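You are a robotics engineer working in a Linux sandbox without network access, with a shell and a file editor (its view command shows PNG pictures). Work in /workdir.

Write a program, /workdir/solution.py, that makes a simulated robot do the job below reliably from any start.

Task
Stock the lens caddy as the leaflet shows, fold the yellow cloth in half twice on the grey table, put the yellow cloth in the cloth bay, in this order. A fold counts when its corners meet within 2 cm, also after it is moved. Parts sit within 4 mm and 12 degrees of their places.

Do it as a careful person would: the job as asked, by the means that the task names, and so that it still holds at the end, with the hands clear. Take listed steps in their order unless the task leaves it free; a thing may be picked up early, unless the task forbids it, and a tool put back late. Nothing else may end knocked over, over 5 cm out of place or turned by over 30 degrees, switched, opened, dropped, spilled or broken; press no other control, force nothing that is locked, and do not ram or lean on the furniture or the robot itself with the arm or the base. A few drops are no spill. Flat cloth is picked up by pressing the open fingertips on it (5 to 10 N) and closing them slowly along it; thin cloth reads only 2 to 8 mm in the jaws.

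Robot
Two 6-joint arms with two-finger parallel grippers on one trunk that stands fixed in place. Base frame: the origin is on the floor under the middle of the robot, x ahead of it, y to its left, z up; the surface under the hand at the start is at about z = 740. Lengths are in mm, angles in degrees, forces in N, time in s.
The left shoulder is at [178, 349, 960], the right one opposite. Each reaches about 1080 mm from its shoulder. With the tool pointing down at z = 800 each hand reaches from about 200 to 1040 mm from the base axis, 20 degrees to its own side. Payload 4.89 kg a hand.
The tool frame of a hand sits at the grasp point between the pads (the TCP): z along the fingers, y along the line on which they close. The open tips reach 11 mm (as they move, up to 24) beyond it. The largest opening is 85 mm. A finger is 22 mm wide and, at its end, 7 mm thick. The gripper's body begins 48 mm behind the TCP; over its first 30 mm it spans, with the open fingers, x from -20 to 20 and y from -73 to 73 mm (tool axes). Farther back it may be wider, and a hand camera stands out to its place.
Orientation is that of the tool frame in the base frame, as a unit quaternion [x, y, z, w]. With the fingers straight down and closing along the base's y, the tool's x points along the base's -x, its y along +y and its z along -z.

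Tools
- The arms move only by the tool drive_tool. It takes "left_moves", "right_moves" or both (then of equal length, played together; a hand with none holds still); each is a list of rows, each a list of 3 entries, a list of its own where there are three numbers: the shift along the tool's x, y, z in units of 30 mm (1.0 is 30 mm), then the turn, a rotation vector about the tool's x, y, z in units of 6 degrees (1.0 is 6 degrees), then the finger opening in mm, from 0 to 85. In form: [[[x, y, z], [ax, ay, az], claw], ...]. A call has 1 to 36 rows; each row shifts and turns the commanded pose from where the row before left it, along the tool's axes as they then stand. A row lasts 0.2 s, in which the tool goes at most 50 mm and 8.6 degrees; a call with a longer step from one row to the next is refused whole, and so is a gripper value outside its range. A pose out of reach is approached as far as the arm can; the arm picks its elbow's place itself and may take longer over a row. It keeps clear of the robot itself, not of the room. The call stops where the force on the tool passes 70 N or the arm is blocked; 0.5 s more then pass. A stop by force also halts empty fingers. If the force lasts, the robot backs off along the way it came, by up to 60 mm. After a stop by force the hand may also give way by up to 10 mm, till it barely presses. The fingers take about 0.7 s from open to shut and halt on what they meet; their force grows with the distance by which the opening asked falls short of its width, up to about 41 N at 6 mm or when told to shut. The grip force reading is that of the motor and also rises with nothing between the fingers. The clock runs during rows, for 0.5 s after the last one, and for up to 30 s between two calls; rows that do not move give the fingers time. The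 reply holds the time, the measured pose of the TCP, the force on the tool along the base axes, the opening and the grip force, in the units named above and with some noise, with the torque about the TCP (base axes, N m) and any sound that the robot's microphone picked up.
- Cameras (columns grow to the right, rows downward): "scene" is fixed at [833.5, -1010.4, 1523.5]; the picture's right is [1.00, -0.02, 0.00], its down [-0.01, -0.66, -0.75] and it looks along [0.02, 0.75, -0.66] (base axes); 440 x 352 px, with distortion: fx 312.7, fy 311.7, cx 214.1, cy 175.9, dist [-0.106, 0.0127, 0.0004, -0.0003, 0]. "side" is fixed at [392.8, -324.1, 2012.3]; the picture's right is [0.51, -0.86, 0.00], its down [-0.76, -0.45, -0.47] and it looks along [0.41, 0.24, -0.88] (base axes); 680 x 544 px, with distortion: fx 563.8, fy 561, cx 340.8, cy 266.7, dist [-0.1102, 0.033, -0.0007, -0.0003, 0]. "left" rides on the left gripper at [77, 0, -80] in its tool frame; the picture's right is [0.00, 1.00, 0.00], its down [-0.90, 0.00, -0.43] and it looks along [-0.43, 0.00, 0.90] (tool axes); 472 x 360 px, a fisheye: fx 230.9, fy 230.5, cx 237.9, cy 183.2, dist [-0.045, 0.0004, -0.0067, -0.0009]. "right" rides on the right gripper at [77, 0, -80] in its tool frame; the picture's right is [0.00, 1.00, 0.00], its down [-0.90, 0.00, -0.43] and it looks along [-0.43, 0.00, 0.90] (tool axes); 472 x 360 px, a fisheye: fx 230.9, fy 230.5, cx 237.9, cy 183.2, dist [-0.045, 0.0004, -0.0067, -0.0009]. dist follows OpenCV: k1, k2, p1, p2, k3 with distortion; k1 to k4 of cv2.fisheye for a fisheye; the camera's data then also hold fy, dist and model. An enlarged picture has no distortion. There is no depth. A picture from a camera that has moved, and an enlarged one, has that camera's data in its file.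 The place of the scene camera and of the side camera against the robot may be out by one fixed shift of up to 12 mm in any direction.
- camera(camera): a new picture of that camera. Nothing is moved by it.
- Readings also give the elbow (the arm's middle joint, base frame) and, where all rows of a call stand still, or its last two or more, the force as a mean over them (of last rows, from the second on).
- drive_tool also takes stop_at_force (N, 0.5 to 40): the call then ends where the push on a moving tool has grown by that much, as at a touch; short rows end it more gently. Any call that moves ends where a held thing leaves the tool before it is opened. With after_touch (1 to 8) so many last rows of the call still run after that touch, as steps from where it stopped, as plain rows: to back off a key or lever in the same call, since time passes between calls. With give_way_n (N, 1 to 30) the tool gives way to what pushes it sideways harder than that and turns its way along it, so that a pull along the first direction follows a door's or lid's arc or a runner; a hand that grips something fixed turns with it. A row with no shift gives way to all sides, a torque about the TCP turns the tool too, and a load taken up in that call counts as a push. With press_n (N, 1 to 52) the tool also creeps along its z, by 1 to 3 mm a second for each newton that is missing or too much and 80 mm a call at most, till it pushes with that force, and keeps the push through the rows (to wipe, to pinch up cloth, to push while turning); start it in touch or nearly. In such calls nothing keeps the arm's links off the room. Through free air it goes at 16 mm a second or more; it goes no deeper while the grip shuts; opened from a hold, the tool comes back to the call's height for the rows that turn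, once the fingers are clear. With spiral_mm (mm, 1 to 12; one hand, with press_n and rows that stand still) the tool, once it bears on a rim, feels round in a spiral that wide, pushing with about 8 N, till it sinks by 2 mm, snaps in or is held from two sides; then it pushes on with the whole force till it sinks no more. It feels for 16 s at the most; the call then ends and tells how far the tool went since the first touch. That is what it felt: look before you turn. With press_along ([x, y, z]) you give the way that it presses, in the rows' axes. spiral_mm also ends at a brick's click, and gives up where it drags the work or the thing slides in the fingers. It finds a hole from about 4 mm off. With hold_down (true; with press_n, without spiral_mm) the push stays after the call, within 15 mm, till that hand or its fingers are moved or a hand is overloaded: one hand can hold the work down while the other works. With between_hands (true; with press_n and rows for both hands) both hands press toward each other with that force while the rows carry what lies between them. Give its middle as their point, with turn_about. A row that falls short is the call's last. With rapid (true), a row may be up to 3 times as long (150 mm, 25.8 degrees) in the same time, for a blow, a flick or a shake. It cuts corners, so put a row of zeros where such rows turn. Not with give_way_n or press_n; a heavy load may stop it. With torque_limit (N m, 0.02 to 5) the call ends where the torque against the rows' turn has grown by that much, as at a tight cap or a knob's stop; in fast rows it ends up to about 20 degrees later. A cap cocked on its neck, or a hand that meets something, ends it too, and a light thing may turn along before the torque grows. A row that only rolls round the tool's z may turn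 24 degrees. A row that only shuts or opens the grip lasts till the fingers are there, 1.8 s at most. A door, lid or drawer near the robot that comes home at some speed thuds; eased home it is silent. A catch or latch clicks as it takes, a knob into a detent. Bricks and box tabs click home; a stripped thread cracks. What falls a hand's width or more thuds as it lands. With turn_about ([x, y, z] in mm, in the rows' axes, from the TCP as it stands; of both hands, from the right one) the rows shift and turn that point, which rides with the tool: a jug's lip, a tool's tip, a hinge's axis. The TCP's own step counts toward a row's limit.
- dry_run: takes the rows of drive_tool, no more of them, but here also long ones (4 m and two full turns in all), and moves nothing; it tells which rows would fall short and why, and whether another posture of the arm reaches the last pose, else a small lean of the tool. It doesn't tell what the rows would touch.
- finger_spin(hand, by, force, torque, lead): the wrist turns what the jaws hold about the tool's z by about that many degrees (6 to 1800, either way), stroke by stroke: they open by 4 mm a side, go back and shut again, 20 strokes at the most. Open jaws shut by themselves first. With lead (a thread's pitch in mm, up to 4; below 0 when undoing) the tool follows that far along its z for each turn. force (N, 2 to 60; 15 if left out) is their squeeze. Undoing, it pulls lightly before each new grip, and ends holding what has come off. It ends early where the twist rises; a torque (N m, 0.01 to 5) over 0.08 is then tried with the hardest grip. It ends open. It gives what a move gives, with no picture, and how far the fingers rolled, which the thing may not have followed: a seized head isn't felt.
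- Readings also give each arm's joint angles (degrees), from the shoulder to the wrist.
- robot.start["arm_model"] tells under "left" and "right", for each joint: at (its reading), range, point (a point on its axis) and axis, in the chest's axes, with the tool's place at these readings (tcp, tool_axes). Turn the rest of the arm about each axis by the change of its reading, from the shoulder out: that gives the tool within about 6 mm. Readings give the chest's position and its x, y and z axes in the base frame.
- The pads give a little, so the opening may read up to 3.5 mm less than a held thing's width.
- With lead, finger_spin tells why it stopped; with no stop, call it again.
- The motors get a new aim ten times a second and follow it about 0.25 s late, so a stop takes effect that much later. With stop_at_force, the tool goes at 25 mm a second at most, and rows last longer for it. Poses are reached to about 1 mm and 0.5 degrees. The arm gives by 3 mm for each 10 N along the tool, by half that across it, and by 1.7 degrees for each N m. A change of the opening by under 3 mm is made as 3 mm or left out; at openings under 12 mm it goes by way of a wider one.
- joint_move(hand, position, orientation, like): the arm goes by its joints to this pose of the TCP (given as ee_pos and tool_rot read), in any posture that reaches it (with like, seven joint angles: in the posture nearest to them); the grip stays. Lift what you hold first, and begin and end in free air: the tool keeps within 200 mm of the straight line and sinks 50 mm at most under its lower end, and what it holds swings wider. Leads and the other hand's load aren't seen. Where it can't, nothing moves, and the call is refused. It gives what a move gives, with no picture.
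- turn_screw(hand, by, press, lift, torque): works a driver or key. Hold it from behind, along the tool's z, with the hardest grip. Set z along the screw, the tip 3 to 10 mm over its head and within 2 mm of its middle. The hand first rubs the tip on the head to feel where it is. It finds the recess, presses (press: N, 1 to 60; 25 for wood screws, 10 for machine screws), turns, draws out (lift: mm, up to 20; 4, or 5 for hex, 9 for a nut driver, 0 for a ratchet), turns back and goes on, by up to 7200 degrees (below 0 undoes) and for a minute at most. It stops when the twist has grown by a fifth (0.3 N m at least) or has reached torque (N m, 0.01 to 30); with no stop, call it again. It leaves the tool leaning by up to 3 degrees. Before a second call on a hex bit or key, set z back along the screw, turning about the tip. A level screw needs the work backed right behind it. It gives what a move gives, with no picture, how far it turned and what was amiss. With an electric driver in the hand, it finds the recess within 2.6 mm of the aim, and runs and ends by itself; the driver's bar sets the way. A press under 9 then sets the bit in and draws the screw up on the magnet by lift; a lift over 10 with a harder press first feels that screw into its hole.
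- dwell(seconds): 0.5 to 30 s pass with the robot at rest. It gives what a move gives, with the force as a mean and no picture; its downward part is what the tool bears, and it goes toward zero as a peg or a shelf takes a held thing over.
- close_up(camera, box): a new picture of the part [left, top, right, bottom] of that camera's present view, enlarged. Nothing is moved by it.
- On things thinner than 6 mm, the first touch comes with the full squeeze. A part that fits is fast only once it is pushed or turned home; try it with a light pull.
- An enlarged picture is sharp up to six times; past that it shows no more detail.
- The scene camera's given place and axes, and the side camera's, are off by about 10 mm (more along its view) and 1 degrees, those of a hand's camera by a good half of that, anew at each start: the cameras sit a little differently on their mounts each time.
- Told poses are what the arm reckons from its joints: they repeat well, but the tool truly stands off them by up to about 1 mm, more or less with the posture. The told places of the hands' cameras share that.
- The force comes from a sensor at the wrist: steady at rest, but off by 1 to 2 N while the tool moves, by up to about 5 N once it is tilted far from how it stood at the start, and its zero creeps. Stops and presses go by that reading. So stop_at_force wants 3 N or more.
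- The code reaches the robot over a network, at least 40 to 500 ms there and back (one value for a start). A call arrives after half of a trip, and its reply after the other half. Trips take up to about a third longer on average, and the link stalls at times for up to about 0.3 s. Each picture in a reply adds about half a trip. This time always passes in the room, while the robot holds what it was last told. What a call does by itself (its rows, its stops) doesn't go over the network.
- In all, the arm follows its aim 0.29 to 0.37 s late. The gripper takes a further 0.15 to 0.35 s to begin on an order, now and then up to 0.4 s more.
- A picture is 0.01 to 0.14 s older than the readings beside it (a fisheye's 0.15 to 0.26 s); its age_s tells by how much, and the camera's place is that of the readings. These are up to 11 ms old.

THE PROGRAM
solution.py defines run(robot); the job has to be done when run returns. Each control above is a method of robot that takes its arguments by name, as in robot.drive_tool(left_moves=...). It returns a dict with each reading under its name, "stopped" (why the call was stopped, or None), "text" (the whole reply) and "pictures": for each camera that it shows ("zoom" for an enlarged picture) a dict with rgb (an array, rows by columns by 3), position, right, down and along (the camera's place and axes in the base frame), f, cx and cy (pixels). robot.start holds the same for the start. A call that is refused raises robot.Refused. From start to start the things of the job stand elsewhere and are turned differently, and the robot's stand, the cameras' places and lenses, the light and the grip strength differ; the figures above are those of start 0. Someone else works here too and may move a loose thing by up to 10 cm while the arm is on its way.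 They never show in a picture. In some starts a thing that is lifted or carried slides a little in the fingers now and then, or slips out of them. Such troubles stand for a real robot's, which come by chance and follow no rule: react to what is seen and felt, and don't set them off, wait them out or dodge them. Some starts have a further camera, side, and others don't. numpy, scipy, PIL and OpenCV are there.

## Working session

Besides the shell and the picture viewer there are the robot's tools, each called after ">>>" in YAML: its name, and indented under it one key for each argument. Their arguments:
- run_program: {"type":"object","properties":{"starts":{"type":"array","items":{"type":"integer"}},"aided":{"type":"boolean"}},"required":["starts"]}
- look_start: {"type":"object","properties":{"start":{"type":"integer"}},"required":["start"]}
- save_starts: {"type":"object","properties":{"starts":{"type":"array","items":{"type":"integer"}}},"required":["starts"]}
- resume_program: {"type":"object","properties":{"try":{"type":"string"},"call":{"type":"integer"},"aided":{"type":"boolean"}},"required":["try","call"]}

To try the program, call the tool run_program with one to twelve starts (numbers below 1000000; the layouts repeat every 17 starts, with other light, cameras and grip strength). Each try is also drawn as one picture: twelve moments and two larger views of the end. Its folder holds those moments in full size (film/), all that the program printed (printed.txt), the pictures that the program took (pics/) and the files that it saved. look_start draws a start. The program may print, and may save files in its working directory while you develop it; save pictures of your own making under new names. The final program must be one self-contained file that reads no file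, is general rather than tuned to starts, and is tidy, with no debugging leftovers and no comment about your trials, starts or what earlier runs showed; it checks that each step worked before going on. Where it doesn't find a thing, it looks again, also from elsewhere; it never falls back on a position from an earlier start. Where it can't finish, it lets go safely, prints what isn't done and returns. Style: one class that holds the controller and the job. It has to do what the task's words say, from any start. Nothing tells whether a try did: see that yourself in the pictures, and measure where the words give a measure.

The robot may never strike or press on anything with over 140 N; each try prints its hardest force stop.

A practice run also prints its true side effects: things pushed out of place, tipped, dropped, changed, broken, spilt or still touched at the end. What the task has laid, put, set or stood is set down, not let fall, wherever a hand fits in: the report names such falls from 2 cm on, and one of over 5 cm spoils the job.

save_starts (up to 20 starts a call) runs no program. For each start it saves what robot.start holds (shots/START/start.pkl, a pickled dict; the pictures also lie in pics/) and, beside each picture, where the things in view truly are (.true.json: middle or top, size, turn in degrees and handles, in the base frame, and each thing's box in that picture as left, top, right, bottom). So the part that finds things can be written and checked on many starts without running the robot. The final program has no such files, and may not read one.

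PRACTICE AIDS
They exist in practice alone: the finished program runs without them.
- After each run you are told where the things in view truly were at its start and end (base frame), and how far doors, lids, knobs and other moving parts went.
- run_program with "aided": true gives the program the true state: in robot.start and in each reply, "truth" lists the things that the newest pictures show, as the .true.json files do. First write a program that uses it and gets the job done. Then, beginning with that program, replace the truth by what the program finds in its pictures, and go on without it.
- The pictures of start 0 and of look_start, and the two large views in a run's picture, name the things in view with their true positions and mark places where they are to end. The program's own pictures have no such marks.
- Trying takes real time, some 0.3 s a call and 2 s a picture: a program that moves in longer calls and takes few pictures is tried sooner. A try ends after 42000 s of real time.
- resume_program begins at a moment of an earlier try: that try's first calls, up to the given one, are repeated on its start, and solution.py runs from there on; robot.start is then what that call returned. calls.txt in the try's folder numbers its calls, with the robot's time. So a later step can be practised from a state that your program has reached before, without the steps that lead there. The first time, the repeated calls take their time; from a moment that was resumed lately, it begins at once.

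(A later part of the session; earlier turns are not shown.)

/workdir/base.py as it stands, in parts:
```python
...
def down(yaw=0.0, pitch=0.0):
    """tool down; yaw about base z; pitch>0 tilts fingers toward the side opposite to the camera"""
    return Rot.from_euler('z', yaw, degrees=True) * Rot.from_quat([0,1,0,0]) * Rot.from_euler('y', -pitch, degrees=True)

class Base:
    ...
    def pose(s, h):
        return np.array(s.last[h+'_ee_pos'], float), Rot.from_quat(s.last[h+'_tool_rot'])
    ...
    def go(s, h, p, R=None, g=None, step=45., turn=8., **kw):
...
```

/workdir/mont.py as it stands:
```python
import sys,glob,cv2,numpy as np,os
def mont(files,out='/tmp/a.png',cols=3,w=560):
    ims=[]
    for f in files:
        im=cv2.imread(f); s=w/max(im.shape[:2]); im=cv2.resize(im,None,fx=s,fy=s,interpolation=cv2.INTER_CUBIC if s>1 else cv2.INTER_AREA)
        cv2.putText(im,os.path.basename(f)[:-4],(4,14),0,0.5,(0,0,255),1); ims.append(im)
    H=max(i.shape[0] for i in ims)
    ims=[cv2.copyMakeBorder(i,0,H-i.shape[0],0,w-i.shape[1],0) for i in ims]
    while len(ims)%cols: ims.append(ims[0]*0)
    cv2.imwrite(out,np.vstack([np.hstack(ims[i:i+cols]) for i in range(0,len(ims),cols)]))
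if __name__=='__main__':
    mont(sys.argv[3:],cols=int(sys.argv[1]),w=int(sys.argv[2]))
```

>>> run_program:
  starts: [1,3,10,11]
  aided: true

```text
start 1: the program ran to its end; ended at 27 s after 12 calls; force stops 0; side effects: care cloth is still touched; picture: runs/004_start1/film.png
truly, at the start (base frame, mm): lens caddy middle [747.0, 116.0, 754.0], turned -105.0 degrees; spare lens middle [621.0, 337.0, 761.0], turned -152.0 degrees; air blower middle [508.0, 126.0, 789.0], turned -51.0 degrees; wipes tin middle [744.0, 332.0, 768.0], turned -39.0 degrees; lens fluid bottle middle [516.0, 258.0, 780.0], turned 106.0 degrees; swab tube middle [533.0, 204.0, 778.0], turned -127.0 degrees; lens brush middle [687.0, 280.0, 778.0], turned 57.0 degrees; inspection torch middle [868.0, 274.0, 777.0], turned -145.0 degrees; yellow cloth middle [609.0, -263.0, 754.0], its own corners [[617.0, -139.0, 742.0], [644.0, -228.0, 741.0], [660.0, -372.0, 741.0], [596.0, -252.0, 778.0]], 21% lying open; grey table top [699.0, -155.0, 740.0], turned -90.0 degrees; cloth bay top [813.0, 98.0, 744.0], turned -105.0 degrees
truly, at the end (base frame, mm): lens caddy middle [747.0, 116.0, 754.0], turned -105.0 degrees; spare lens middle [621.0, 337.0, 761.0], turned -152.0 degrees; air blower middle [508.0, 126.0, 789.0], turned -51.0 degrees; wipes tin middle [744.0, 332.0, 768.0], turned -39.0 degrees; lens fluid bottle middle [516.0, 258.0, 780.0], turned 106.0 degrees; swab tube middle [533.0, 204.0, 778.0], turned -127.0 degrees; lens brush middle [687.0, 280.0, 778.0], turned 57.0 degrees; inspection torch middle [868.0, 274.0, 777.0], turned -145.0 degrees; yellow cloth middle [615.0, -238.0, 1050.0], its own corners [[611.0, -189.0, 1161.0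], [589.0, -211.0, 1000.0], [634.0, -225.0, 887.0], [598.0, -200.0, 997.0]], 10% lying open; grey table top [699.0, -155.0, 740.0], turned -90.0 degrees; cloth bay top [813.0, 98.0, 744.0], turned -105.0 degrees
{'name': 'yellow cloth', 'centre': [609.0, -263.0, 754.0], 'corners': [[617.0, -139.0, 742.0], [603.0, -393.0, 745.0], [660.0, -372.0, 741.0], [644.0, -160.0, 746.0]], 'top_z': 779.0, 'own_corners': [[617.0, -139.0, 742.0], [644.0, -228.0, 741.0], [660.0, -372.0, 741.0], [596.0, -252.0, 778.0]], 'lies_open': 0.21}
pressed t 6.7 [621.8, -166.9, 767.7] [0.641, 0.768, 0.001, -0.001] F [0.0, -0.3, 0.6] w 35.3 0.0 [11.6, 35.3, 0.0, 104.0, 139.3, 89.8, 91.3] None []
shut t 15.1 [622.6, -166.7, 766.9] [0.642, 0.767, 0.002, 0.001] F [1.2, -0.3, 7.7] w 7.9 12.6 [11.7, 35.4, 0.0, 104.0, 139.7, 89.9, 91.5] None []
 cloth ([[604, -142, 743], [653, -228, 741], [658, -372, 741], [580, -249, 779]], 784.0, 0.2)
 t 17.1 [621.9, -166.3, 848.0] [0.641, 0.767, 0.001, 0.0] F [-0.2, -0.1, 0.1] w 2.5 42.0 [11.7, 27.6, 0.0, 101.4, 129.1, 89.9, 91.5] None []
 cloth ([[612, -139, 829], [658, -190, 742], [656, -364, 741], [555, -234, 763]], 846.0, 0.21)
 t 20.3 [621.8, -216.3, 1179.7] [0.641, 0.767, 0.0, -0.001] F [0.0, 0.3, 0.1] w 2.5 42.0 [6.9, 12.6, 0.0, 70.5, 83.1, 89.9, 86.7] None []
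 cloth ([[611, -189, 1161], [588, -213, 1001], [634, -221, 887], [596, -199, 997]], 1177.0, 0.1)
 t 23.0 [621.7, -216.1, 1179.5] [0.641, 0.767, 0.001, 0.0] F [-0.3, 0.0, -0.2] w 2.5 41.6 [6.9, 12.6, 0.0, 70.6, 83.2, 89.9, 86.7] None []
 cloth ([[611, -189, 1161], [589, -211, 1000], [635, -224, 887], [598, -200, 997]], 1177.0, 0.1)
 t 26.6 [622.0, 83.9, 1000.1] [0.612, 0.614, -0.354, 0.353] F [-1.4, 2.4, -0.6] w 85.3 0.0 [-0.8, 20.2, 0.0, 106.7, 125.5, 30.1, -91.3] None []
 cloth ([[611, -189, 1161], [589, -212, 1000], [634, -224, 887], [597, -201, 997]], 1177.0, 0.1)
174.62349486351013

start 3: the program ran to its end; ended at 21 s after 12 calls; force stops 0; side effects: care cloth is still touched; picture: runs/004_start3/film.png
truly, at the start (base frame, mm): lens caddy middle [835.0, 209.0, 754.0], turned 176.0 degrees; spare lens middle [625.0, 73.0, 761.0], turned -116.0 degrees; air blower middle [813.0, 422.0, 789.0], turned 110.0 degrees; wipes tin middle [602.0, 405.0, 768.0], turned 57.0 degrees; lens fluid bottle middle [791.0, 492.0, 780.0], turned 76.0 degrees; swab tube middle [879.0, 474.0, 778.0], turned 68.0 degrees; lens brush middle [743.0, 431.0, 778.0], turned 92.0 degrees; inspection torch middle [681.0, 417.0, 777.0], turned 58.0 degrees; yellow cloth middle [739.0, -146.0, 756.0], its own corners [[701.0, -50.0, 741.0], [745.0, -137.0, 741.0], [813.0, -233.0, 741.0], [791.0, -96.0, 741.0]], 30% lying open; grey table top [799.0, -55.0, 740.0], turned -90.0 degrees; cloth bay top [830.0, 140.0, 744.0], turned 176.0 degrees
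truly, at the end (base frame, mm): lens caddy middle [835.0, 209.0, 754.0], turned 176.0 degrees; spare lens middle [625.0, 73.0, 761.0], turned -116.0 degrees; air blower middle [813.0, 422.0, 789.0], turned 110.0 degrees; wipes tin middle [602.0, 405.0, 768.0], turned 57.0 degrees; lens fluid bottle middle [791.0, 492.0, 780.0], turned 76.0 degrees; swab tube middle [879.0, 474.0, 778.0], turned 68.0 degrees; lens brush middle [743.0, 431.0, 778.0], turned 92.0 degrees; inspection torch middle [681.0, 417.0, 777.0], turned 58.0 degrees; yellow cloth middle [728.0, -140.0, 1066.0], its own corners [[701.0, -76.0, 1151.0], [729.0, -102.0, 1019.0], [692.0, -168.0, 908.0], [743.0, -173.0, 1007.0]], 12% lying open; grey table top [799.0, -55.0, 740.0], turned -90.0 degrees; cloth bay top [830.0, 140.0, 744.0], turned 176.0 degrees
{'name': 'yellow cloth', 'centre': [739.0, -146.0, 756.0], 'corners': [[684.0, -157.0, 756.0], [783.0, -269.0, 747.0], [818.0, -189.0, 741.0], [736.0, -45.0, 744.0]], 'top_z': 788.0, 'own_corners': [[701.0, -50.0, 741.0], [745.0, -137.0, 741.0], [813.0, -233.0, 741.0], [791.0, -96.0, 741.0]], 'lies_open': 0.3}
pressed t 6.2 [716.3, -73.0, 765.5] [0.489, 0.872, 0.001, 0.002] F [0.1, 0.1, 5.3] w 35.2 0.3 [17.5, 48.2, 0.0, 78.9, 127.3, 90.0, 76.0] None []
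shut t 9.5 [716.8, -73.6, 766.6] [0.486, 0.874, 0.001, 0.004] F [0.5, 0.6, 7.8] w 2.4 44.9 [17.5, 48.1, 0.0, 79.0, 127.4, 90.3, 75.8] None []
 cloth ([[705, -25, 744], [759, -138, 740], [805, -233, 741], [800, -96, 741]], 782.0, 0.29)
 t 11.4 [715.7, -73.6, 847.1] [0.486, 0.874, -0.001, 0.002] F [-0.2, -0.2, -0.6] w 2.0 45.0 [17.5, 42.1, 0.0, 76.4, 118.6, 90.2, 75.8] None []
 cloth ([[702, -24, 820], [759, -86, 741], [800, -234, 741], [833, -98, 752]], 845.0, 0.31)
 t 14.6 [716.3, -124.6, 1178.7] [0.486, 0.874, -0.001, 0.002] F [0.1, 0.3, 0.0] w 2.0 44.9 [13.6, 32.5, 0.0, 42.4, 75.0, 90.2, 71.8] None []
 cloth ([[702, -76, 1150], [729, -103, 1018], [692, -168, 907], [743, -173, 1007]], 1176.0, 0.12)
 t 17.1 [716.2, -124.5, 1179.2] [0.486, 0.874, 0.0, 0.002] F [-0.1, 0.4, -0.1] w 2.0 44.5 [13.6, 32.5, 0.0, 42.3, 75.0, 90.2, 71.8] None []
 cloth ([[701, -76, 1151], [730, -102, 1019], [692, -167, 908], [743, -172, 1007]], 1177.0, 0.12)
 t 20.7 [716.1, 176.1, 999.4] [0.612, 0.613, -0.353, 0.354] F [0.9, 1.7, -1.2] w 85.2 0.0 [-8.8, 28.4, 0.0, 90.3, 104.1, 31.1, -107.0] None []
 cloth ([[702, -76, 1151], [730, -102, 1019], [692, -167, 908], [743, -172, 1007]], 1177.0, 0.12)
133.54644441604614

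start 10: the program ran to its end; ended at 27 s after 12 calls; force stops 0; side effects: care cloth is still touched; picture: runs/004_start10/film.png
truly, at the start (base frame, mm): lens caddy middle [810.0, 168.0, 754.0], turned -91.0 degrees; spare lens middle [570.0, -39.0, 761.0], turned -64.0 degrees; air blower middle [569.0, 117.0, 789.0], turned 112.0 degrees; wipes tin middle [643.0, 316.0, 768.0], turned -83.0 degrees; lens fluid bottle middle [573.0, 295.0, 780.0], turned -93.0 degrees; swab tube middle [794.0, 305.0, 778.0], turned -14.0 degrees; lens brush middle [850.0, 316.0, 778.0], turned -38.0 degrees; inspection torch middle [705.0, 337.0, 777.0], turned 134.0 degrees; yellow cloth middle [666.0, -228.0, 755.0], its own corners [[668.0, -102.0, 741.0], [694.0, -197.0, 741.0], [715.0, -318.0, 741.0], [608.0, -253.0, 767.0]], 23% lying open; grey table top [749.0, -155.0, 740.0], turned -90.0 degrees; cloth bay top [879.0, 166.0, 744.0], turned -91.0 degrees
truly, at the end (base frame, mm): lens caddy middle [810.0, 168.0, 754.0], turned -91.0 degrees; spare lens middle [570.0, -39.0, 761.0], turned -64.0 degrees; air blower middle [569.0, 117.0, 789.0], turned 112.0 degrees; wipes tin middle [643.0, 316.0, 768.0], turned -83.0 degrees; lens fluid bottle middle [573.0, 295.0, 780.0], turned -93.0 degrees; swab tube middle [794.0, 305.0, 778.0], turned -14.0 degrees; lens brush middle [850.0, 316.0, 778.0], turned -38.0 degrees; inspection torch middle [705.0, 337.0, 777.0], turned 134.0 degrees; yellow cloth middle [682.0, -212.0, 1072.0], its own corners [[674.0, -150.0, 1164.0], [719.0, -172.0, 1060.0], [650.0, -211.0, 907.0], [653.0, -235.0, 1003.0]], 11% lying open; grey table top [749.0, -155.0, 740.0], turned -90.0 degrees; cloth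 bay top [879.0, 166.0, 744.0], turned -91.0 degrees
{'name': 'yellow cloth', 'centre': [666.0, -228.0, 755.0], 'corners': [[668.0, -102.0, 741.0], [666.0, -352.0, 747.0], [702.0, -337.0, 751.0], [696.0, -123.0, 748.0]], 'top_z': 792.0, 'own_corners': [[668.0, -102.0, 741.0], [694.0, -197.0, 741.0], [715.0, -318.0, 741.0], [608.0, -253.0, 767.0]], 'lies_open': 0.23}
pressed t 6.8 [674.0, -129.0, 764.4] [0.629, 0.777, 0.0, 0.0] F [-0.2, 0.6, 1.6] w 34.7 0.4 [14.0, 41.7, 0.0, 92.0, 133.6, 90.0, 92.0] None []
shut t 14.7 [674.5, -129.0, 765.3] [0.63, 0.777, 0.001, 0.001] F [0.2, -0.6, 6.6] w 4.0 3.5 [14.0, 41.6, 0.0, 92.1, 133.9, 90.0, 92.1] None []
 cloth ([[677, -100, 749], [699, -199, 741], [715, -317, 741], [612, -256, 741]], 779.0, 0.22)
 t 16.7 [673.5, -130.2, 846.5] [0.63, 0.777, 0.001, -0.001] F [-0.2, -0.2, -0.3] w 3.7 3.2 [13.9, 34.6, 0.0, 89.7, 124.4, 89.9, 91.9] None []
 cloth ([[674, -101, 831], [724, -178, 742], [715, -307, 741], [600, -247, 741]], 856.0, 0.23)
 t 19.9 [673.6, -178.7, 1179.9] [0.63, 0.777, 0.001, 0.0] F [-0.5, 0.1, -0.2] w 4.0 3.8 [9.7, 22.0, 0.0, 58.1, 80.1, 89.9, 87.8] None []
 cloth ([[674, -150, 1165], [716, -173, 1059], [648, -210, 908], [651, -233, 1004]], 1188.0, 0.12)
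 t 22.6 [673.6, -178.8, 1179.6] [0.63, 0.777, 0.001, -0.001] F [-0.3, 0.4, -0.2] w 4.0 3.2 [9.7, 22.0, 0.0, 58.1, 80.1, 89.9, 87.8] None []
 cloth ([[674, -150, 1164], [719, -172, 1060], [650, -211, 907], [653, -235, 1003]], 1188.0, 0.11)
 t 26.2 [673.6, 120.5, 999.7] [0.613, 0.613, -0.355, 0.351] F [-0.2, 2.2, 6.5] w 85.2 0.1 [-4.1, 24.7, 0.0, 98.0, 115.3, 30.5, -98.2] None []
 cloth ([[673, -150, 1164], [719, -172, 1060], [650, -211, 907], [653, -235, 1003]], 1188.0, 0.11)
161.99597096443176

start 11: the program ran to its end; ended at 27 s after 12 calls; force stops 0; side effects: care cloth is still touched; picture: runs/004_start11/film.png
truly, at the start (base frame, mm): lens caddy middle [810.0, 74.0, 754.0], turned 164.0 degrees; spare lens middle [598.0, -78.0, 761.0], turned -15.0 degrees; air blower middle [614.0, 99.0, 789.0], turned -22.0 degrees; wipes tin middle [591.0, 219.0, 768.0], turned 26.0 degrees; lens fluid bottle middle [780.0, 347.0, 780.0], turned -44.0 degrees; swab tube middle [570.0, 320.0, 778.0], turned 78.0 degrees; lens brush middle [842.0, 306.0, 778.0], turned -110.0 degrees; inspection torch middle [709.0, 349.0, 777.0], turned 149.0 degrees; yellow cloth middle [720.0, -227.0, 756.0], its own corners [[699.0, -112.0, 742.0], [712.0, -198.0, 741.0], [811.0, -301.0, 741.0], [659.0, -239.0, 741.0]], 26% lying open; grey table top [749.0, -155.0, 740.0], turned -90.0 degrees; cloth bay top [791.0, 7.0, 744.0], turned 164.0 degrees; leaflet middle [894.0, -526.0, 873.0], turned -89.0 degrees
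truly, at the end (base frame, mm): lens caddy middle [810.0, 74.0, 754.0], turned 164.0 degrees; spare lens middle [598.0, -78.0, 761.0], turned -15.0 degrees; air blower middle [614.0, 99.0, 789.0], turned -22.0 degrees; wipes tin middle [591.0, 219.0, 768.0], turned 26.0 degrees; lens fluid bottle middle [780.0, 347.0, 780.0], turned -44.0 degrees; swab tube middle [570.0, 320.0, 778.0], turned 78.0 degrees; lens brush middle [842.0, 306.0, 778.0], turned -110.0 degrees; inspection torch middle [709.0, 349.0, 777.0], turned 149.0 degrees; yellow cloth middle [724.0, -217.0, 1058.0], its own corners [[689.0, -153.0, 1156.0], [743.0, -164.0, 999.0], [732.0, -198.0, 900.0], [687.0, -239.0, 1002.0]], 12% lying open; grey table top [749.0, -155.0, 740.0], turned -90.0 degrees; cloth bay top [791.0, 7.0, 744.0], turned 164.0 degrees
{'name': 'yellow cloth', 'centre': [720.0, -227.0, 756.0], 'corners': [[699.0, -112.0, 742.0], [718.0, -335.0, 774.0], [811.0, -301.0, 741.0], [699.0, -112.0, 742.0]], 'top_z': 787.0, 'own_corners': [[699.0, -112.0, 742.0], [712.0, -198.0, 741.0], [811.0, -301.0, 741.0], [659.0, -239.0, 741.0]], 'lies_open': 0.26}
pressed t 6.5 [713.7, -136.6, 766.3] [0.495, 0.869, 0.002, 0.001] F [-1.0, 0.0, 3.7] w 34.7 0.7 [12.6, 44.9, 0.0, 85.4, 130.5, 90.0, 71.9] None []
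shut t 14.3 [714.1, -136.8, 766.4] [0.496, 0.868, 0.001, 0.004] F [0.2, 1.3, 7.8] w 4.3 5.7 [12.6, 44.9, 0.0, 85.4, 130.7, 90.2, 72.1] None []
 cloth ([[688, -107, 742], [715, -203, 741], [811, -300, 741], [642, -259, 741]], 783.0, 0.29)
 t 16.5 [713.2, -136.0, 846.4] [0.496, 0.868, 0.001, 0.0] F [0.0, -0.5, -0.5] w 2.5 43.0 [12.6, 38.5, 0.0, 82.9, 121.5, 89.9, 72.1] None []
 cloth ([[690, -103, 823], [724, -188, 741], [812, -304, 741], [635, -247, 741]], 853.0, 0.3)
 t 19.7 [711.9, -186.8, 1179.7] [0.496, 0.868, 0.001, 0.0] F [0.1, -0.3, -0.4] w 2.5 42.6 [8.5, 27.5, 0.0, 50.0, 77.5, 89.8, 68.0] None []
 cloth ([[689, -153, 1156], [738, -160, 1000], [723, -201, 900], [689, -244, 1001]], 1184.0, 0.12)
 t 22.4 [712.0, -186.5, 1179.6] [0.496, 0.868, 0.001, 0.0] F [0.2, -0.3, -0.6] w 2.5 42.6 [8.5, 27.5, 0.0, 50.1, 77.6, 89.9, 68.0] None []
 cloth ([[689, -153, 1156], [743, -164, 999], [732, -198, 900], [686, -239, 1002]], 1184.0, 0.12)
 t 26.3 [713.3, 114.0, 1000.1] [0.611, 0.612, -0.354, 0.355] F [0.8, 0.9, -0.2] w 85.2 0.0 [-3.4, 29.5, 0.0, 91.1, 115.0, 30.0, -96.5] None []
 cloth ([[689, -153, 1156], [743, -164, 999], [731, -199, 900], [686, -240, 1002]], 1184.0, 0.13)
176.58005142211914
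```

```bash
cd /workdir; for d in runs/00[4-7]*; do echo $d; tail -n +2 $d/printed.txt | cut -c1-200; done; python3 mont.py 4 450 $(ls runs/00[4-7]*/pics/*.png | grep -v 000_ )
```

```text
runs/004_start1
pressed t 6.7 [621.8, -166.9, 767.7] [0.641, 0.768, 0.001, -0.001] F [0.0, -0.3, 0.6] w 35.3 0.0 [11.6, 35.3, 0.0, 104.0, 139.3, 89.8, 91.3] None []
shut t 15.1 [622.6, -166.7, 766.9] [0.642, 0.767, 0.002, 0.001] F [1.2, -0.3, 7.7] w 7.9 12.6 [11.7, 35.4, 0.0, 104.0, 139.7, 89.9, 91.5] None []
 cloth ([[604, -142, 743], [653, -228, 741], [658, -372, 741], [580, -249, 779]], 784.0, 0.2)
 t 17.1 [621.9, -166.3, 848.0] [0.641, 0.767, 0.001, 0.0] F [-0.2, -0.1, 0.1] w 2.5 42.0 [11.7, 27.6, 0.0, 101.4, 129.1, 89.9, 91.5] None []
 cloth ([[612, -139, 829], [658, -190, 742], [656, -364, 741], [555, -234, 763]], 846.0, 0.21)
 t 20.3 [621.8, -216.3, 1179.7] [0.641, 0.767, 0.0, -0.001] F [0.0, 0.3, 0.1] w 2.5 42.0 [6.9, 12.6, 0.0, 70.5, 83.1, 89.9, 86.7] None []
 cloth ([[611, -189, 1161], [588, -213, 1001], [634, -221, 887], [596, -199, 997]], 1177.0, 0.1)
 t 23.0 [621.7, -216.1, 1179.5] [0.641, 0.767, 0.001, 0.0] F [-0.3, 0.0, -0.2] w 2.5 41.6 [6.9, 12.6, 0.0, 70.6, 83.2, 89.9, 86.7] None []
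 cloth ([[611, -189, 1161], [589, -211, 1000], [635, -224, 887], [598, -200, 997]], 1177.0, 0.1)
 t 26.6 [622.0, 83.9, 1000.1] [0.612, 0.614, -0.354, 0.353] F [-1.4, 2.4, -0.6] w 85.3 0.0 [-0.8, 20.2, 0.0, 106.7, 125.5, 30.1, -91.3] None []
 cloth ([[611, -189, 1161], [589, -212, 1000], [634, -224, 887], [597, -201, 997]], 1177.0, 0.1)
174.62349486351013
runs/004_start10
pressed t 6.8 [674.0, -129.0, 764.4] [0.629, 0.777, 0.0, 0.0] F [-0.2, 0.6, 1.6] w 34.7 0.4 [14.0, 41.7, 0.0, 92.0, 133.6, 90.0, 92.0] None []
shut t 14.7 [674.5, -129.0, 765.3] [0.63, 0.777, 0.001, 0.001] F [0.2, -0.6, 6.6] w 4.0 3.5 [14.0, 41.6, 0.0, 92.1, 133.9, 90.0, 92.1] None []
 cloth ([[677, -100, 749], [699, -199, 741], [715, -317, 741], [612, -256, 741]], 779.0, 0.22)
 t 16.7 [673.5, -130.2, 846.5] [0.63, 0.777, 0.001, -0.001] F [-0.2, -0.2, -0.3] w 3.7 3.2 [13.9, 34.6, 0.0, 89.7, 124.4, 89.9, 91.9] None []
 cloth ([[674, -101, 831], [724, -178, 742], [715, -307, 741], [600, -247, 741]], 856.0, 0.23)
 t 19.9 [673.6, -178.7, 1179.9] [0.63, 0.777, 0.001, 0.0] F [-0.5, 0.1, -0.2] w 4.0 3.8 [9.7, 22.0, 0.0, 58.1, 80.1, 89.9, 87.8] None []
 cloth ([[674, -150, 1165], [716, -173, 1059], [648, -210, 908], [651, -233, 1004]], 1188.0, 0.12)
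 t 22.6 [673.6, -178.8, 1179.6] [0.63, 0.777, 0.001, -0.001] F [-0.3, 0.4, -0.2] w 4.0 3.2 [9.7, 22.0, 0.0, 58.1, 80.1, 89.9, 87.8] None []
 cloth ([[674, -150, 1164], [719, -172, 1060], [650, -211, 907], [653, -235, 1003]], 1188.0, 0.11)
 t 26.2 [673.6, 120.5, 999.7] [0.613, 0.613, -0.355, 0.351] F [-0.2, 2.2, 6.5] w 85.2 0.1 [-4.1, 24.7, 0.0, 98.0, 115.3, 30.5, -98.2] None []
 cloth ([[673, -150, 1164], [719, -172, 1060], [650, -211, 907], [653, -235, 1003]], 1188.0, 0.11)
161.99597096443176
runs/004_start11
pressed t 6.5 [713.7, -136.6, 766.3] [0.495, 0.869, 0.002, 0.001] F [-1.0, 0.0, 3.7] w 34.7 0.7 [12.6, 44.9, 0.0, 85.4, 130.5, 90.0, 71.9] None []
shut t 14.3 [714.1, -136.8, 766.4] [0.496, 0.868, 0.001, 0.004] F [0.2, 1.3, 7.8] w 4.3 5.7 [12.6, 44.9, 0.0, 85.4, 130.7, 90.2, 72.1] None []
 cloth ([[688, -107, 742], [715, -203, 741], [811, -300, 741], [642, -259, 741]], 783.0, 0.29)
 t 16.5 [713.2, -136.0, 846.4] [0.496, 0.868, 0.001, 0.0] F [0.0, -0.5, -0.5] w 2.5 43.0 [12.6, 38.5, 0.0, 82.9, 121.5, 89.9, 72.1] None []
 cloth ([[690, -103, 823], [724, -188, 741], [812, -304, 741], [635, -247, 741]], 853.0, 0.3)
 t 19.7 [711.9, -186.8, 1179.7] [0.496, 0.868, 0.001, 0.0] F [0.1, -0.3, -0.4] w 2.5 42.6 [8.5, 27.5, 0.0, 50.0, 77.5, 89.8, 68.0] None []
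 cloth ([[689, -153, 1156], [738, -160, 1000], [723, -201, 900], [689, -244, 1001]], 1184.0, 0.12)
 t 22.4 [712.0, -186.5, 1179.6] [0.496, 0.868, 0.001, 0.0] F [0.2, -0.3, -0.6] w 2.5 42.6 [8.5, 27.5, 0.0, 50.1, 77.6, 89.9, 68.0] None []
 cloth ([[689, -153, 1156], [743, -164, 999], [732, -198, 900], [686, -239, 1002]], 1184.0, 0.12)
 t 26.3 [713.3, 114.0, 1000.1] [0.611, 0.612, -0.354, 0.355] F [0.8, 0.9, -0.2] w 85.2 0.0 [-3.4, 29.5, 0.0, 91.1, 115.0, 30.0, -96.5] None []
 cloth ([[689, -153, 1156], [743, -164, 999], [731, -199, 900], [686, -240, 1002]], 1184.0, 0.13)
176.58005142211914
runs/004_start3
pressed t 6.2 [716.3, -73.0, 765.5] [0.489, 0.872, 0.001, 0.002] F [0.1, 0.1, 5.3] w 35.2 0.3 [17.5, 48.2, 0.0, 78.9, 127.3, 90.0, 76.0] None []
shut t 9.5 [716.8, -73.6, 766.6] [0.486, 0.874, 0.001, 0.004] F [0.5, 0.6, 7.8] w 2.4 44.9 [17.5, 48.1, 0.0, 79.0, 127.4, 90.3, 75.8] None []
 cloth ([[705, -25, 744], [759, -138, 740], [805, -233, 741], [800, -96, 741]], 782.0, 0.29)
 t 11.4 [715.7, -73.6, 847.1] [0.486, 0.874, -0.001, 0.002] F [-0.2, -0.2, -0.6] w 2.0 45.0 [17.5, 42.1, 0.0, 76.4, 118.6, 90.2, 75.8] None []
 cloth ([[702, -24, 820], [759, -86, 741], [800, -234, 741], [833, -98, 752]], 845.0, 0.31)
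 t 14.6 [716.3, -124.6, 1178.7] [0.486, 0.874, -0.001, 0.002] F [0.1, 0.3, 0.0] w 2.0 44.9 [13.6, 32.5, 0.0, 42.4, 75.0, 90.2, 71.8] None []
 cloth ([[702, -76, 1150], [729, -103, 1018], [692, -168, 907], [743, -173, 1007]], 1176.0, 0.12)
 t 17.1 [716.2, -124.5, 1179.2] [0.486, 0.874, 0.0, 0.002] F [-0.1, 0.4, -0.1] w 2.0 44.5 [13.6, 32.5, 0.0, 42.3, 75.0, 90.2, 71.8] None []
 cloth ([[701, -76, 1151], [730, -102, 1019], [692, -167, 908], [743, -172, 1007]], 1177.0, 0.12)
 t 20.7 [716.1, 176.1, 999.4] [0.612, 0.613, -0.353, 0.354] F [0.9, 1.7, -1.2] w 85.2 0.0 [-8.8, 28.4, 0.0, 90.3, 104.1, 31.1, -107.0] None []
 cloth ([[702, -76, 1151], [730, -102, 1019], [692, -167, 908], [743, -172, 1007]], 1177.0, 0.12)
133.54644441604614
```

View /tmp/a.png

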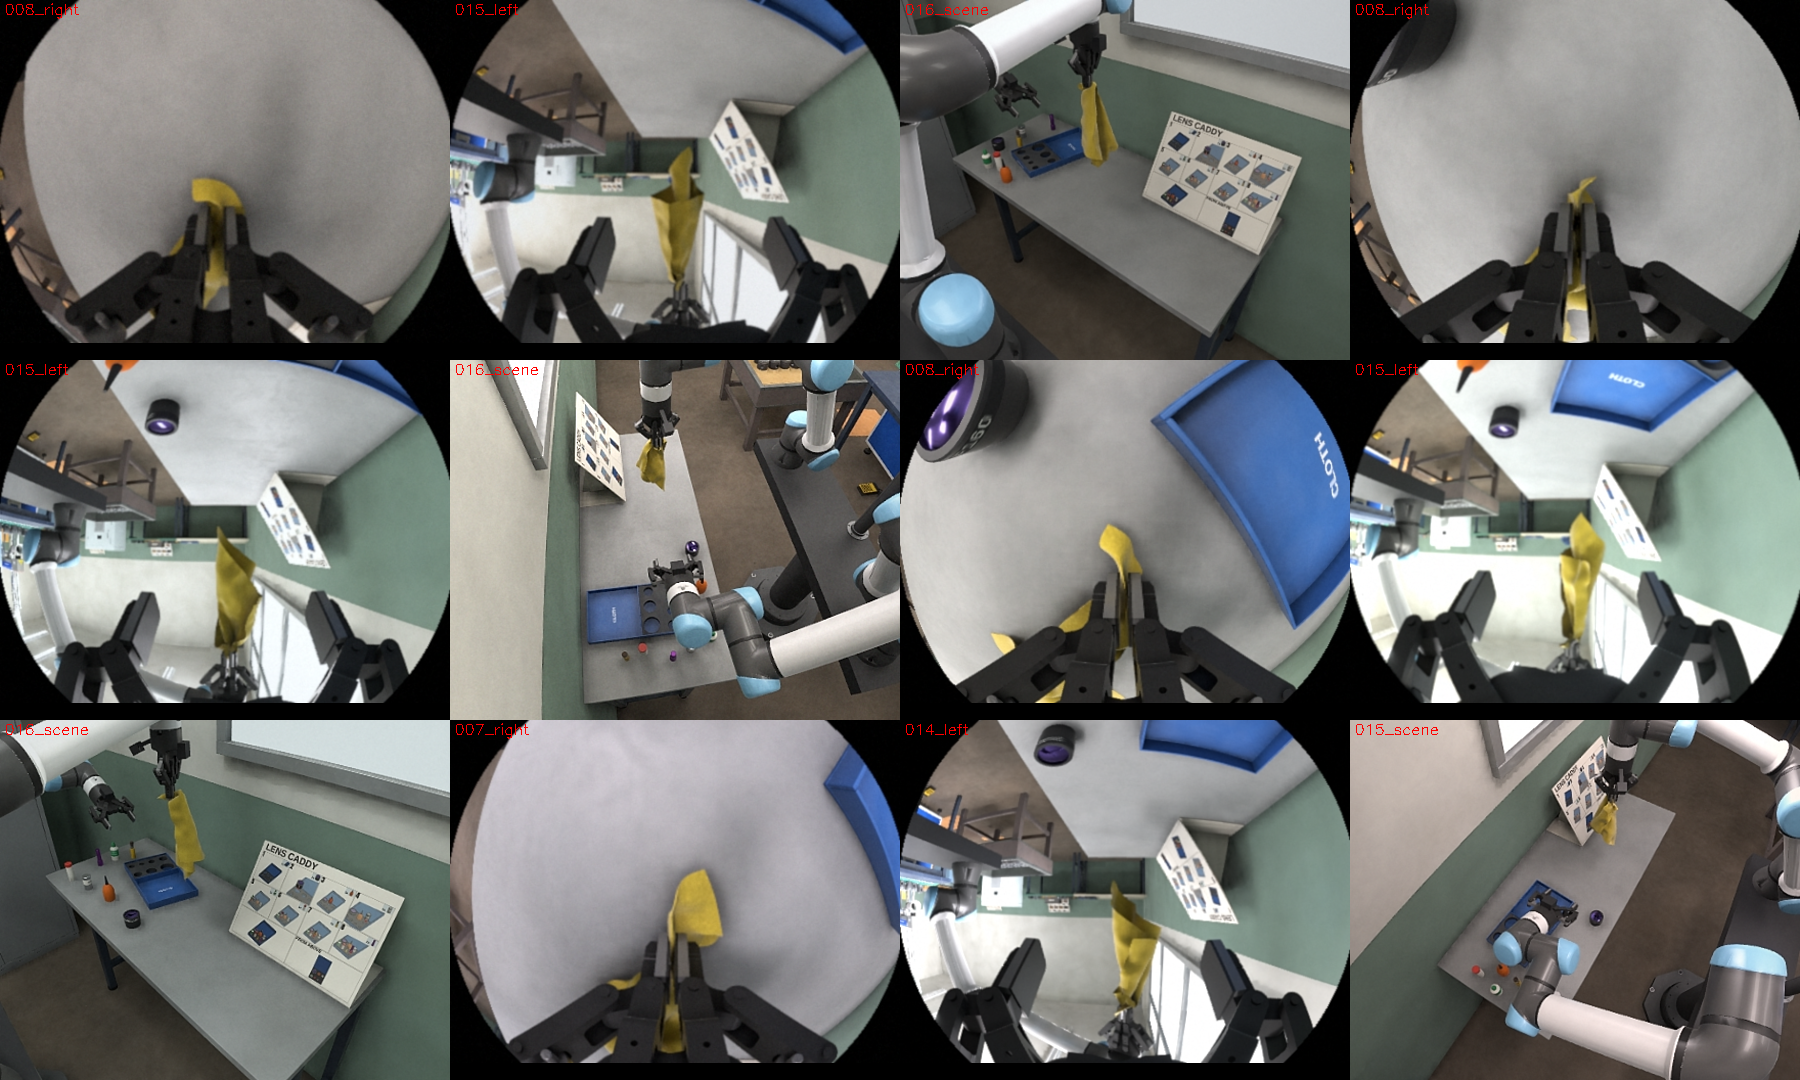

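```bash
cd /workdir; cat >> base.py <<'EOF'
def proj(c, P):
    d = np.asarray(P, float) - c['position']
    q = np.stack([d@c['right'], d@c['down'], d@c['along']], -1)
    if c.get('model') == 'fisheye':
        r = np.hypot(q[...,0], q[...,1]); t = np.arctan2(r, q[...,2]); k = c['dist']
        s = t*(1+k[0]*t**2+k[1]*t**4+k[2]*t**6+k[3]*t**8)/np.maximum(r,1e-9)
    else: s = 1/q[...,2]
    return np.stack([c['cx']+c['f']*q[...,0]*s, c['cy']+c.get('fy',c['f'])*q[...,1]*s], -1)
def camof(b,h):
    p,R=b.pose(h); c=dict(b.r.start['pictures'][h])
    c.update(position=p+R.apply([77,0,-80]), right=R.apply([0,1,0]), down=R.apply([-.9031,0,-.4294]), along=R.apply([-.4294,0,.9031])); return c
def zoom(b,h,P,size):
    c=camof(b,h); u=proj(c,P); k=size/2*c['f']/np.linalg.norm(P-c['position'])
    return b.r.close_up(camera=h, box=[int(max(0,u[0]-k)),int(max(0,u[1]-k)),int(min(472,u[0]+k)),int(min(360,u[1]+k))])
EOF
cat > ex.py <<'EOF'
def run(robot):
    b = Base(robot); h='left'; log=[]
    T={t['name']:t for t in robot.start['truth']}
    b.go('right',[600,-450,1100],down(0))
    cad=np.array(T['lens caddy']['centre']); a=np.radians(T['lens caddy']['yaw'])
    for P in ([650,300,1100],[650,50,1100]):
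        b.go(h,P,down(0)); log.append(('survey',b.last,robot.camera(camera=h)))
    foam=cad+90*np.array([np.sin(a),-np.cos(a),0]); foam[2]=764
    for yaw in (0,90,-90):
        R=down(yaw); b.go(h,foam+[0,0,150]+R.apply([-50,0,0]),R); log.append(('caddy',b.last,zoom(b,h,foam,240)))
    for n in ('spare lens','air blower','wipes tin','lens fluid bottle','swab tube','lens brush','inspection torch'):
        P=np.array(T[n]['centre'])
        b.go(h,[P[0]-60,P[1],890],down(0,10),40); log.append((n,b.last,zoom(b,h,P,125)))
        b.go(h,[P[0],P[1],890],down(0),60); log.append((n,b.last,zoom(b,h,P,125)))
    pickle.dump((robot.start['truth'],log),open('log.pkl','wb'))
EOF
cat base.py ex.py > solution.py
```

```text
(no output)
```

>>> run_program:
  starts: [8,7,10,5,16,11]
  aided: true

```text
start 8: the program ran to its end; ended at 46 s after 39 calls; force stops 0; side effects: none; picture: runs/005_start8/film.png
truly, at the start (base frame, mm): lens caddy middle [745.0, 207.0, 754.0], turned -112.0 degrees; spare lens middle [653.0, 470.0, 761.0], turned 121.0 degrees; air blower middle [486.0, 166.0, 789.0], turned -125.0 degrees; wipes tin middle [543.0, 401.0, 768.0], turned 8.0 degrees; lens fluid bottle middle [775.0, 454.0, 780.0], turned 23.0 degrees; swab tube middle [502.0, 342.0, 778.0], turned 29.0 degrees; lens brush middle [866.0, 416.0, 778.0], turned -115.0 degrees; inspection torch middle [492.0, 289.0, 777.0], turned 46.0 degrees; yellow cloth middle [603.0, -133.0, 758.0], its own corners [[613.0, -10.0, 742.0], [615.0, -103.0, 741.0], [648.0, -240.0, 741.0], [520.0, -163.0, 741.0]], 25% lying open; grey table top [699.0, -55.0, 740.0], turned -90.0 degrees; cloth bay top [809.0, 181.0, 744.0], turned -112.0 degrees; leaflet middle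 [843.0, -425.0, 873.0], turned -90.0 degrees
truly, at the end (base frame, mm): lens caddy middle [745.0, 207.0, 754.0], turned -112.0 degrees; spare lens middle [653.0, 470.0, 761.0], turned 121.0 degrees; air blower middle [486.0, 166.0, 789.0], turned -125.0 degrees; wipes tin middle [543.0, 401.0, 768.0], turned 8.0 degrees; lens fluid bottle middle [775.0, 454.0, 780.0], turned 23.0 degrees; swab tube middle [502.0, 342.0, 778.0], turned 29.0 degrees; lens brush middle [866.0, 416.0, 778.0], turned -115.0 degrees; inspection torch middle [492.0, 289.0, 777.0], turned 46.0 degrees; yellow cloth middle [603.0, -133.0, 758.0], its own corners [[613.0, -10.0, 742.0], [615.0, -103.0, 741.0], [648.0, -240.0, 741.0], [520.0, -163.0, 741.0]], 25% lying open; grey table top [699.0, -55.0, 740.0], turned -90.0 degrees; cloth bay top [809.0, 181.0, 744.0], turned -112.0 degrees; leaflet middle [843.0, -425.0, 873.0], turned -90.0 degrees

start 7: the program ran to its end; ended at 53 s after 39 calls; force stops 0; side effects: none; picture: runs/005_start7/film.png
truly, at the start (base frame, mm): lens caddy middle [692.0, 111.0, 754.0], turned -92.0 degrees; spare lens middle [551.0, -91.0, 761.0], turned 45.0 degrees; air blower middle [458.0, 265.0, 789.0], turned -65.0 degrees; wipes tin middle [638.0, 314.0, 768.0], turned 55.0 degrees; lens fluid bottle middle [461.0, 137.0, 780.0], turned -122.0 degrees; swab tube middle [527.0, 275.0, 778.0], turned -165.0 degrees; lens brush middle [764.0, 288.0, 778.0], turned -108.0 degrees; inspection torch middle [660.0, -79.0, 777.0], turned -178.0 degrees; yellow cloth middle [564.0, -240.0, 756.0], its own corners [[543.0, -126.0, 741.0], [549.0, -217.0, 741.0], [615.0, -322.0, 741.0], [656.0, -252.0, 741.0]], 29%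 lying open; grey table top [649.0, -205.0, 740.0], turned -90.0 degrees; cloth bay top [761.0, 109.0, 744.0], turned -92.0 degrees
truly, at the end (base frame, mm): lens caddy middle [692.0, 111.0, 754.0], turned -92.0 degrees; spare lens middle [551.0, -91.0, 761.0], turned 45.0 degrees; air blower middle [458.0, 265.0, 789.0], turned -65.0 degrees; wipes tin middle [638.0, 314.0, 768.0], turned 55.0 degrees; lens fluid bottle middle [461.0, 137.0, 780.0], turned -122.0 degrees; swab tube middle [527.0, 275.0, 778.0], turned -165.0 degrees; lens brush middle [764.0, 288.0, 778.0], turned -108.0 degrees; inspection torch middle [660.0, -79.0, 777.0], turned -178.0 degrees; yellow cloth middle [564.0, -240.0, 756.0], its own corners [[543.0, -126.0, 741.0], [549.0, -217.0, 741.0], [615.0, -322.0, 741.0], [656.0, -252.0, 741.0]], 29% lying open; grey table top [649.0, -205.0, 740.0], turned -90.0 degrees; cloth bay top [761.0, 109.0, 744.0], turned -92.0 degrees; leaflet middle [793.0, -575.0, 873.0], turned -90.0 degrees

start 10: the program ran to its end; ended at 47 s after 39 calls; force stops 0; side effects: none; picture: runs/005_start10/film.png
truly, at the start (base frame, mm): lens caddy middle [810.0, 168.0, 754.0], turned -91.0 degrees; spare lens middle [570.0, -39.0, 761.0], turned -64.0 degrees; air blower middle [569.0, 117.0, 789.0], turned 112.0 degrees; wipes tin middle [643.0, 316.0, 768.0], turned -83.0 degrees; lens fluid bottle middle [573.0, 295.0, 780.0], turned -93.0 degrees; swab tube middle [794.0, 305.0, 778.0], turned -14.0 degrees; lens brush middle [850.0, 316.0, 778.0], turned -38.0 degrees; inspection torch middle [705.0, 337.0, 777.0], turned 134.0 degrees; yellow cloth middle [666.0, -228.0, 755.0], its own corners [[668.0, -102.0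, 741.0], [694.0, -197.0, 741.0], [715.0, -318.0, 741.0], [608.0, -253.0, 767.0]], 23% lying open; grey table top [749.0, -155.0, 740.0], turned -90.0 degrees; cloth bay top [879.0, 166.0, 744.0], turned -91.0 degrees
truly, at the end (base frame, mm): lens caddy middle [810.0, 168.0, 754.0], turned -91.0 degrees; spare lens middle [570.0, -39.0, 761.0], turned -64.0 degrees; air blower middle [569.0, 117.0, 789.0], turned 112.0 degrees; wipes tin middle [643.0, 316.0, 768.0], turned -83.0 degrees; lens fluid bottle middle [573.0, 295.0, 780.0], turned -93.0 degrees; swab tube middle [794.0, 305.0, 778.0], turned -14.0 degrees; lens brush middle [850.0, 316.0, 778.0], turned -38.0 degrees; inspection torch middle [705.0, 337.0, 777.0], turned 134.0 degrees; yellow cloth middle [666.0, -228.0, 755.0], its own corners [[668.0, -102.0, 741.0], [694.0, -197.0, 741.0], [715.0, -318.0, 741.0], [608.0, -253.0, 767.0]], 23% lying open; grey table top [749.0, -155.0, 740.0], turned -90.0 degrees; cloth bay top [879.0, 166.0, 744.0], turned -91.0 degrees; leaflet middle [893.0, -525.0, 873.0], turned -90.0 degrees

start 5: the program ran to its end; ended at 47 s after 39 calls; force stops 0; side effects: none; picture: runs/005_start5/film.png
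truly, at the start (base frame, mm): lens caddy middle [845.0, 166.0, 754.0], turned -86.0 degrees; spare lens middle [634.0, -50.0, 761.0], turned 116.0 degrees; air blower middle [633.0, 121.0, 789.0], turned -175.0 degrees; wipes tin middle [638.0, 196.0, 768.0], turned -128.0 degrees; lens fluid bottle middle [604.0, 288.0, 780.0], turned 99.0 degrees; swab tube middle [777.0, 333.0, 778.0], turned -30.0 degrees; lens brush middle [624.0, 51.0, 778.0], turned 107.0 degrees; inspection torch middle [713.0, -22.0, 777.0], turned 21.0 degrees; yellow cloth middle [736.0, -210.0, 754.0], its own corners [[701.0, -98.0, 742.0], [749.0, -161.0, 741.0], [813.0, -267.0, 741.0], [758.0, -213.0, 749.0]], 24% lying open; grey table top [799.0, -155.0, 740.0], turned -90.0 degrees; cloth bay top [914.0, 170.0, 744.0], turned -86.0 degrees; leaflet middle [943.0, -525.0, 873.0], turned -90.0 degrees
truly, at the end (base frame, mm): lens caddy middle [845.0, 166.0, 754.0], turned -86.0 degrees; spare lens middle [634.0, -50.0, 761.0], turned 116.0 degrees; air blower middle [633.0, 121.0, 789.0], turned -175.0 degrees; wipes tin middle [638.0, 196.0, 768.0], turned -128.0 degrees; lens fluid bottle middle [604.0, 288.0, 780.0], turned 99.0 degrees; swab tube middle [777.0, 333.0, 778.0], turned -30.0 degrees; lens brush middle [624.0, 51.0, 778.0], turned 107.0 degrees; inspection torch middle [713.0, -22.0, 777.0], turned 21.0 degrees; yellow cloth middle [736.0, -210.0, 754.0], its own corners [[701.0, -98.0, 742.0], [749.0, -161.0, 741.0], [813.0, -267.0, 741.0], [758.0, -213.0, 749.0]], 24% lying open; grey table top [799.0, -155.0, 740.0], turned -90.0 degrees; cloth bay top [914.0, 170.0, 744.0], turned -86.0 degrees; leaflet middle [943.0, -525.0, 873.0], turned -90.0 degrees

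start 16: the program ran to its end; ended at 60 s after 39 calls; force stops 0; side effects: none; picture: runs/005_start16/film.png
truly, at the start (base frame, mm): lens caddy middle [754.0, 225.0, 754.0], turned -79.0 degrees; spare lens middle [754.0, 0.0, 761.0], turned -90.0 degrees; air blower middle [630.0, 28.0, 789.0], turned 76.0 degrees; wipes tin middle [539.0, 305.0, 768.0], turned 178.0 degrees; lens fluid bottle middle [583.0, 388.0, 780.0], turned -85.0 degrees; swab tube middle [848.0, 399.0, 778.0], turned 71.0 degrees; lens brush middle [676.0, 447.0, 778.0], turned 105.0 degrees; inspection torch middle [772.0, 377.0, 777.0], turned 88.0 degrees; yellow cloth middle [655.0, -180.0, 756.0], its own corners [[628.0, -82.0, 741.0], [621.0, -166.0, 741.0], [731.0, -279.0, 741.0], [585.0, -177.0, 741.0]], 29% lying open; grey table top [749.0, -105.0, 740.0], turned -90.0 degrees; cloth bay top [822.0, 239.0, 744.0], turned -79.0 degrees
truly, at the end (base frame, mm): lens caddy middle [754.0, 225.0, 754.0], turned -79.0 degrees; spare lens middle [754.0, 0.0, 761.0], turned -90.0 degrees; air blower middle [630.0, 28.0, 789.0], turned 76.0 degrees; wipes tin middle [539.0, 305.0, 768.0], turned 178.0 degrees; lens fluid bottle middle [583.0, 388.0, 780.0], turned -85.0 degrees; swab tube middle [848.0, 399.0, 778.0], turned 71.0 degrees; lens brush middle [676.0, 447.0, 778.0], turned 105.0 degrees; inspection torch middle [772.0, 377.0, 777.0], turned 88.0 degrees; yellow cloth middle [655.0, -180.0, 756.0], its own corners [[628.0, -82.0, 741.0], [621.0, -166.0, 741.0], [731.0, -279.0, 741.0], [585.0, -177.0, 741.0]], 29% lying open; grey table top [749.0, -105.0, 740.0], turned -90.0 degrees; cloth bay top [822.0, 239.0, 744.0], turned -79.0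 degrees; leaflet middle [893.0, -475.0, 873.0], turned -90.0 degrees

start 11: the program ran to its end; ended at 48 s after 39 calls; force stops 0; side effects: none; picture: runs/005_start11/film.png
truly, at the start (base frame, mm): lens caddy middle [810.0, 74.0, 754.0], turned 164.0 degrees; spare lens middle [598.0, -78.0, 761.0], turned -15.0 degrees; air blower middle [614.0, 99.0, 789.0], turned -22.0 degrees; wipes tin middle [591.0, 219.0, 768.0], turned 26.0 degrees; lens fluid bottle middle [780.0, 347.0, 780.0], turned -44.0 degrees; swab tube middle [570.0, 320.0, 778.0], turned 78.0 degrees; lens brush middle [842.0, 306.0, 778.0], turned -110.0 degrees; inspection torch middle [709.0, 349.0, 777.0], turned 149.0 degrees; yellow cloth middle [720.0, -227.0, 756.0], its own corners [[699.0, -112.0, 742.0], [712.0, -198.0, 741.0], [811.0, -301.0, 741.0], [659.0, -239.0, 741.0]], 26% lying open; grey table top [749.0, -155.0, 740.0], turned -90.0 degrees; cloth bay top [791.0, 7.0, 744.0], turned 164.0 degrees; leaflet middle [894.0, -526.0, 873.0], turned -89.0 degrees
truly, at the end (base frame, mm): lens caddy middle [810.0, 74.0, 754.0], turned 164.0 degrees; spare lens middle [598.0, -78.0, 761.0], turned -15.0 degrees; air blower middle [614.0, 99.0, 789.0], turned -22.0 degrees; wipes tin middle [591.0, 219.0, 768.0], turned 26.0 degrees; lens fluid bottle middle [780.0, 347.0, 780.0], turned -44.0 degrees; swab tube middle [570.0, 320.0, 778.0], turned 78.0 degrees; lens brush middle [842.0, 306.0, 778.0], turned -110.0 degrees; inspection torch middle [709.0, 349.0, 777.0], turned 149.0 degrees; yellow cloth middle [720.0, -227.0, 756.0], its own corners [[699.0, -112.0, 742.0], [712.0, -198.0, 741.0], [811.0, -301.0, 741.0], [659.0, -239.0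, 741.0]], 26% lying open; grey table top [749.0, -155.0, 740.0], turned -90.0 degrees; cloth bay top [791.0, 7.0, 744.0], turned 164.0 degrees; leaflet middle [894.0, -526.0, 873.0], turned -89.0 degrees
```

```bash
cd /workdir; ls runs/005_start8 runs/005_start8/pics| head -30; python3 mont.py 5 380 $(ls runs/005_start8/pics/*.png | grep -v 000_ )
```

```text
runs/005_start8:
calls.txt
film
film.png
log.pkl
pics
printed.txt
solution.py

runs/005_start8/pics:
000_left.json
000_left.png
000_right.json
000_right.png
000_scene.json
000_scene.png
000_side.json
000_side.png
003_left.json
003_left.png
006_left.json
006_left.png
008_zoom.json
008_zoom.png
011_zoom.json
011_zoom.png
014_zoom.json
014_zoom.png
016_zoom.json
016_zoom.png
```

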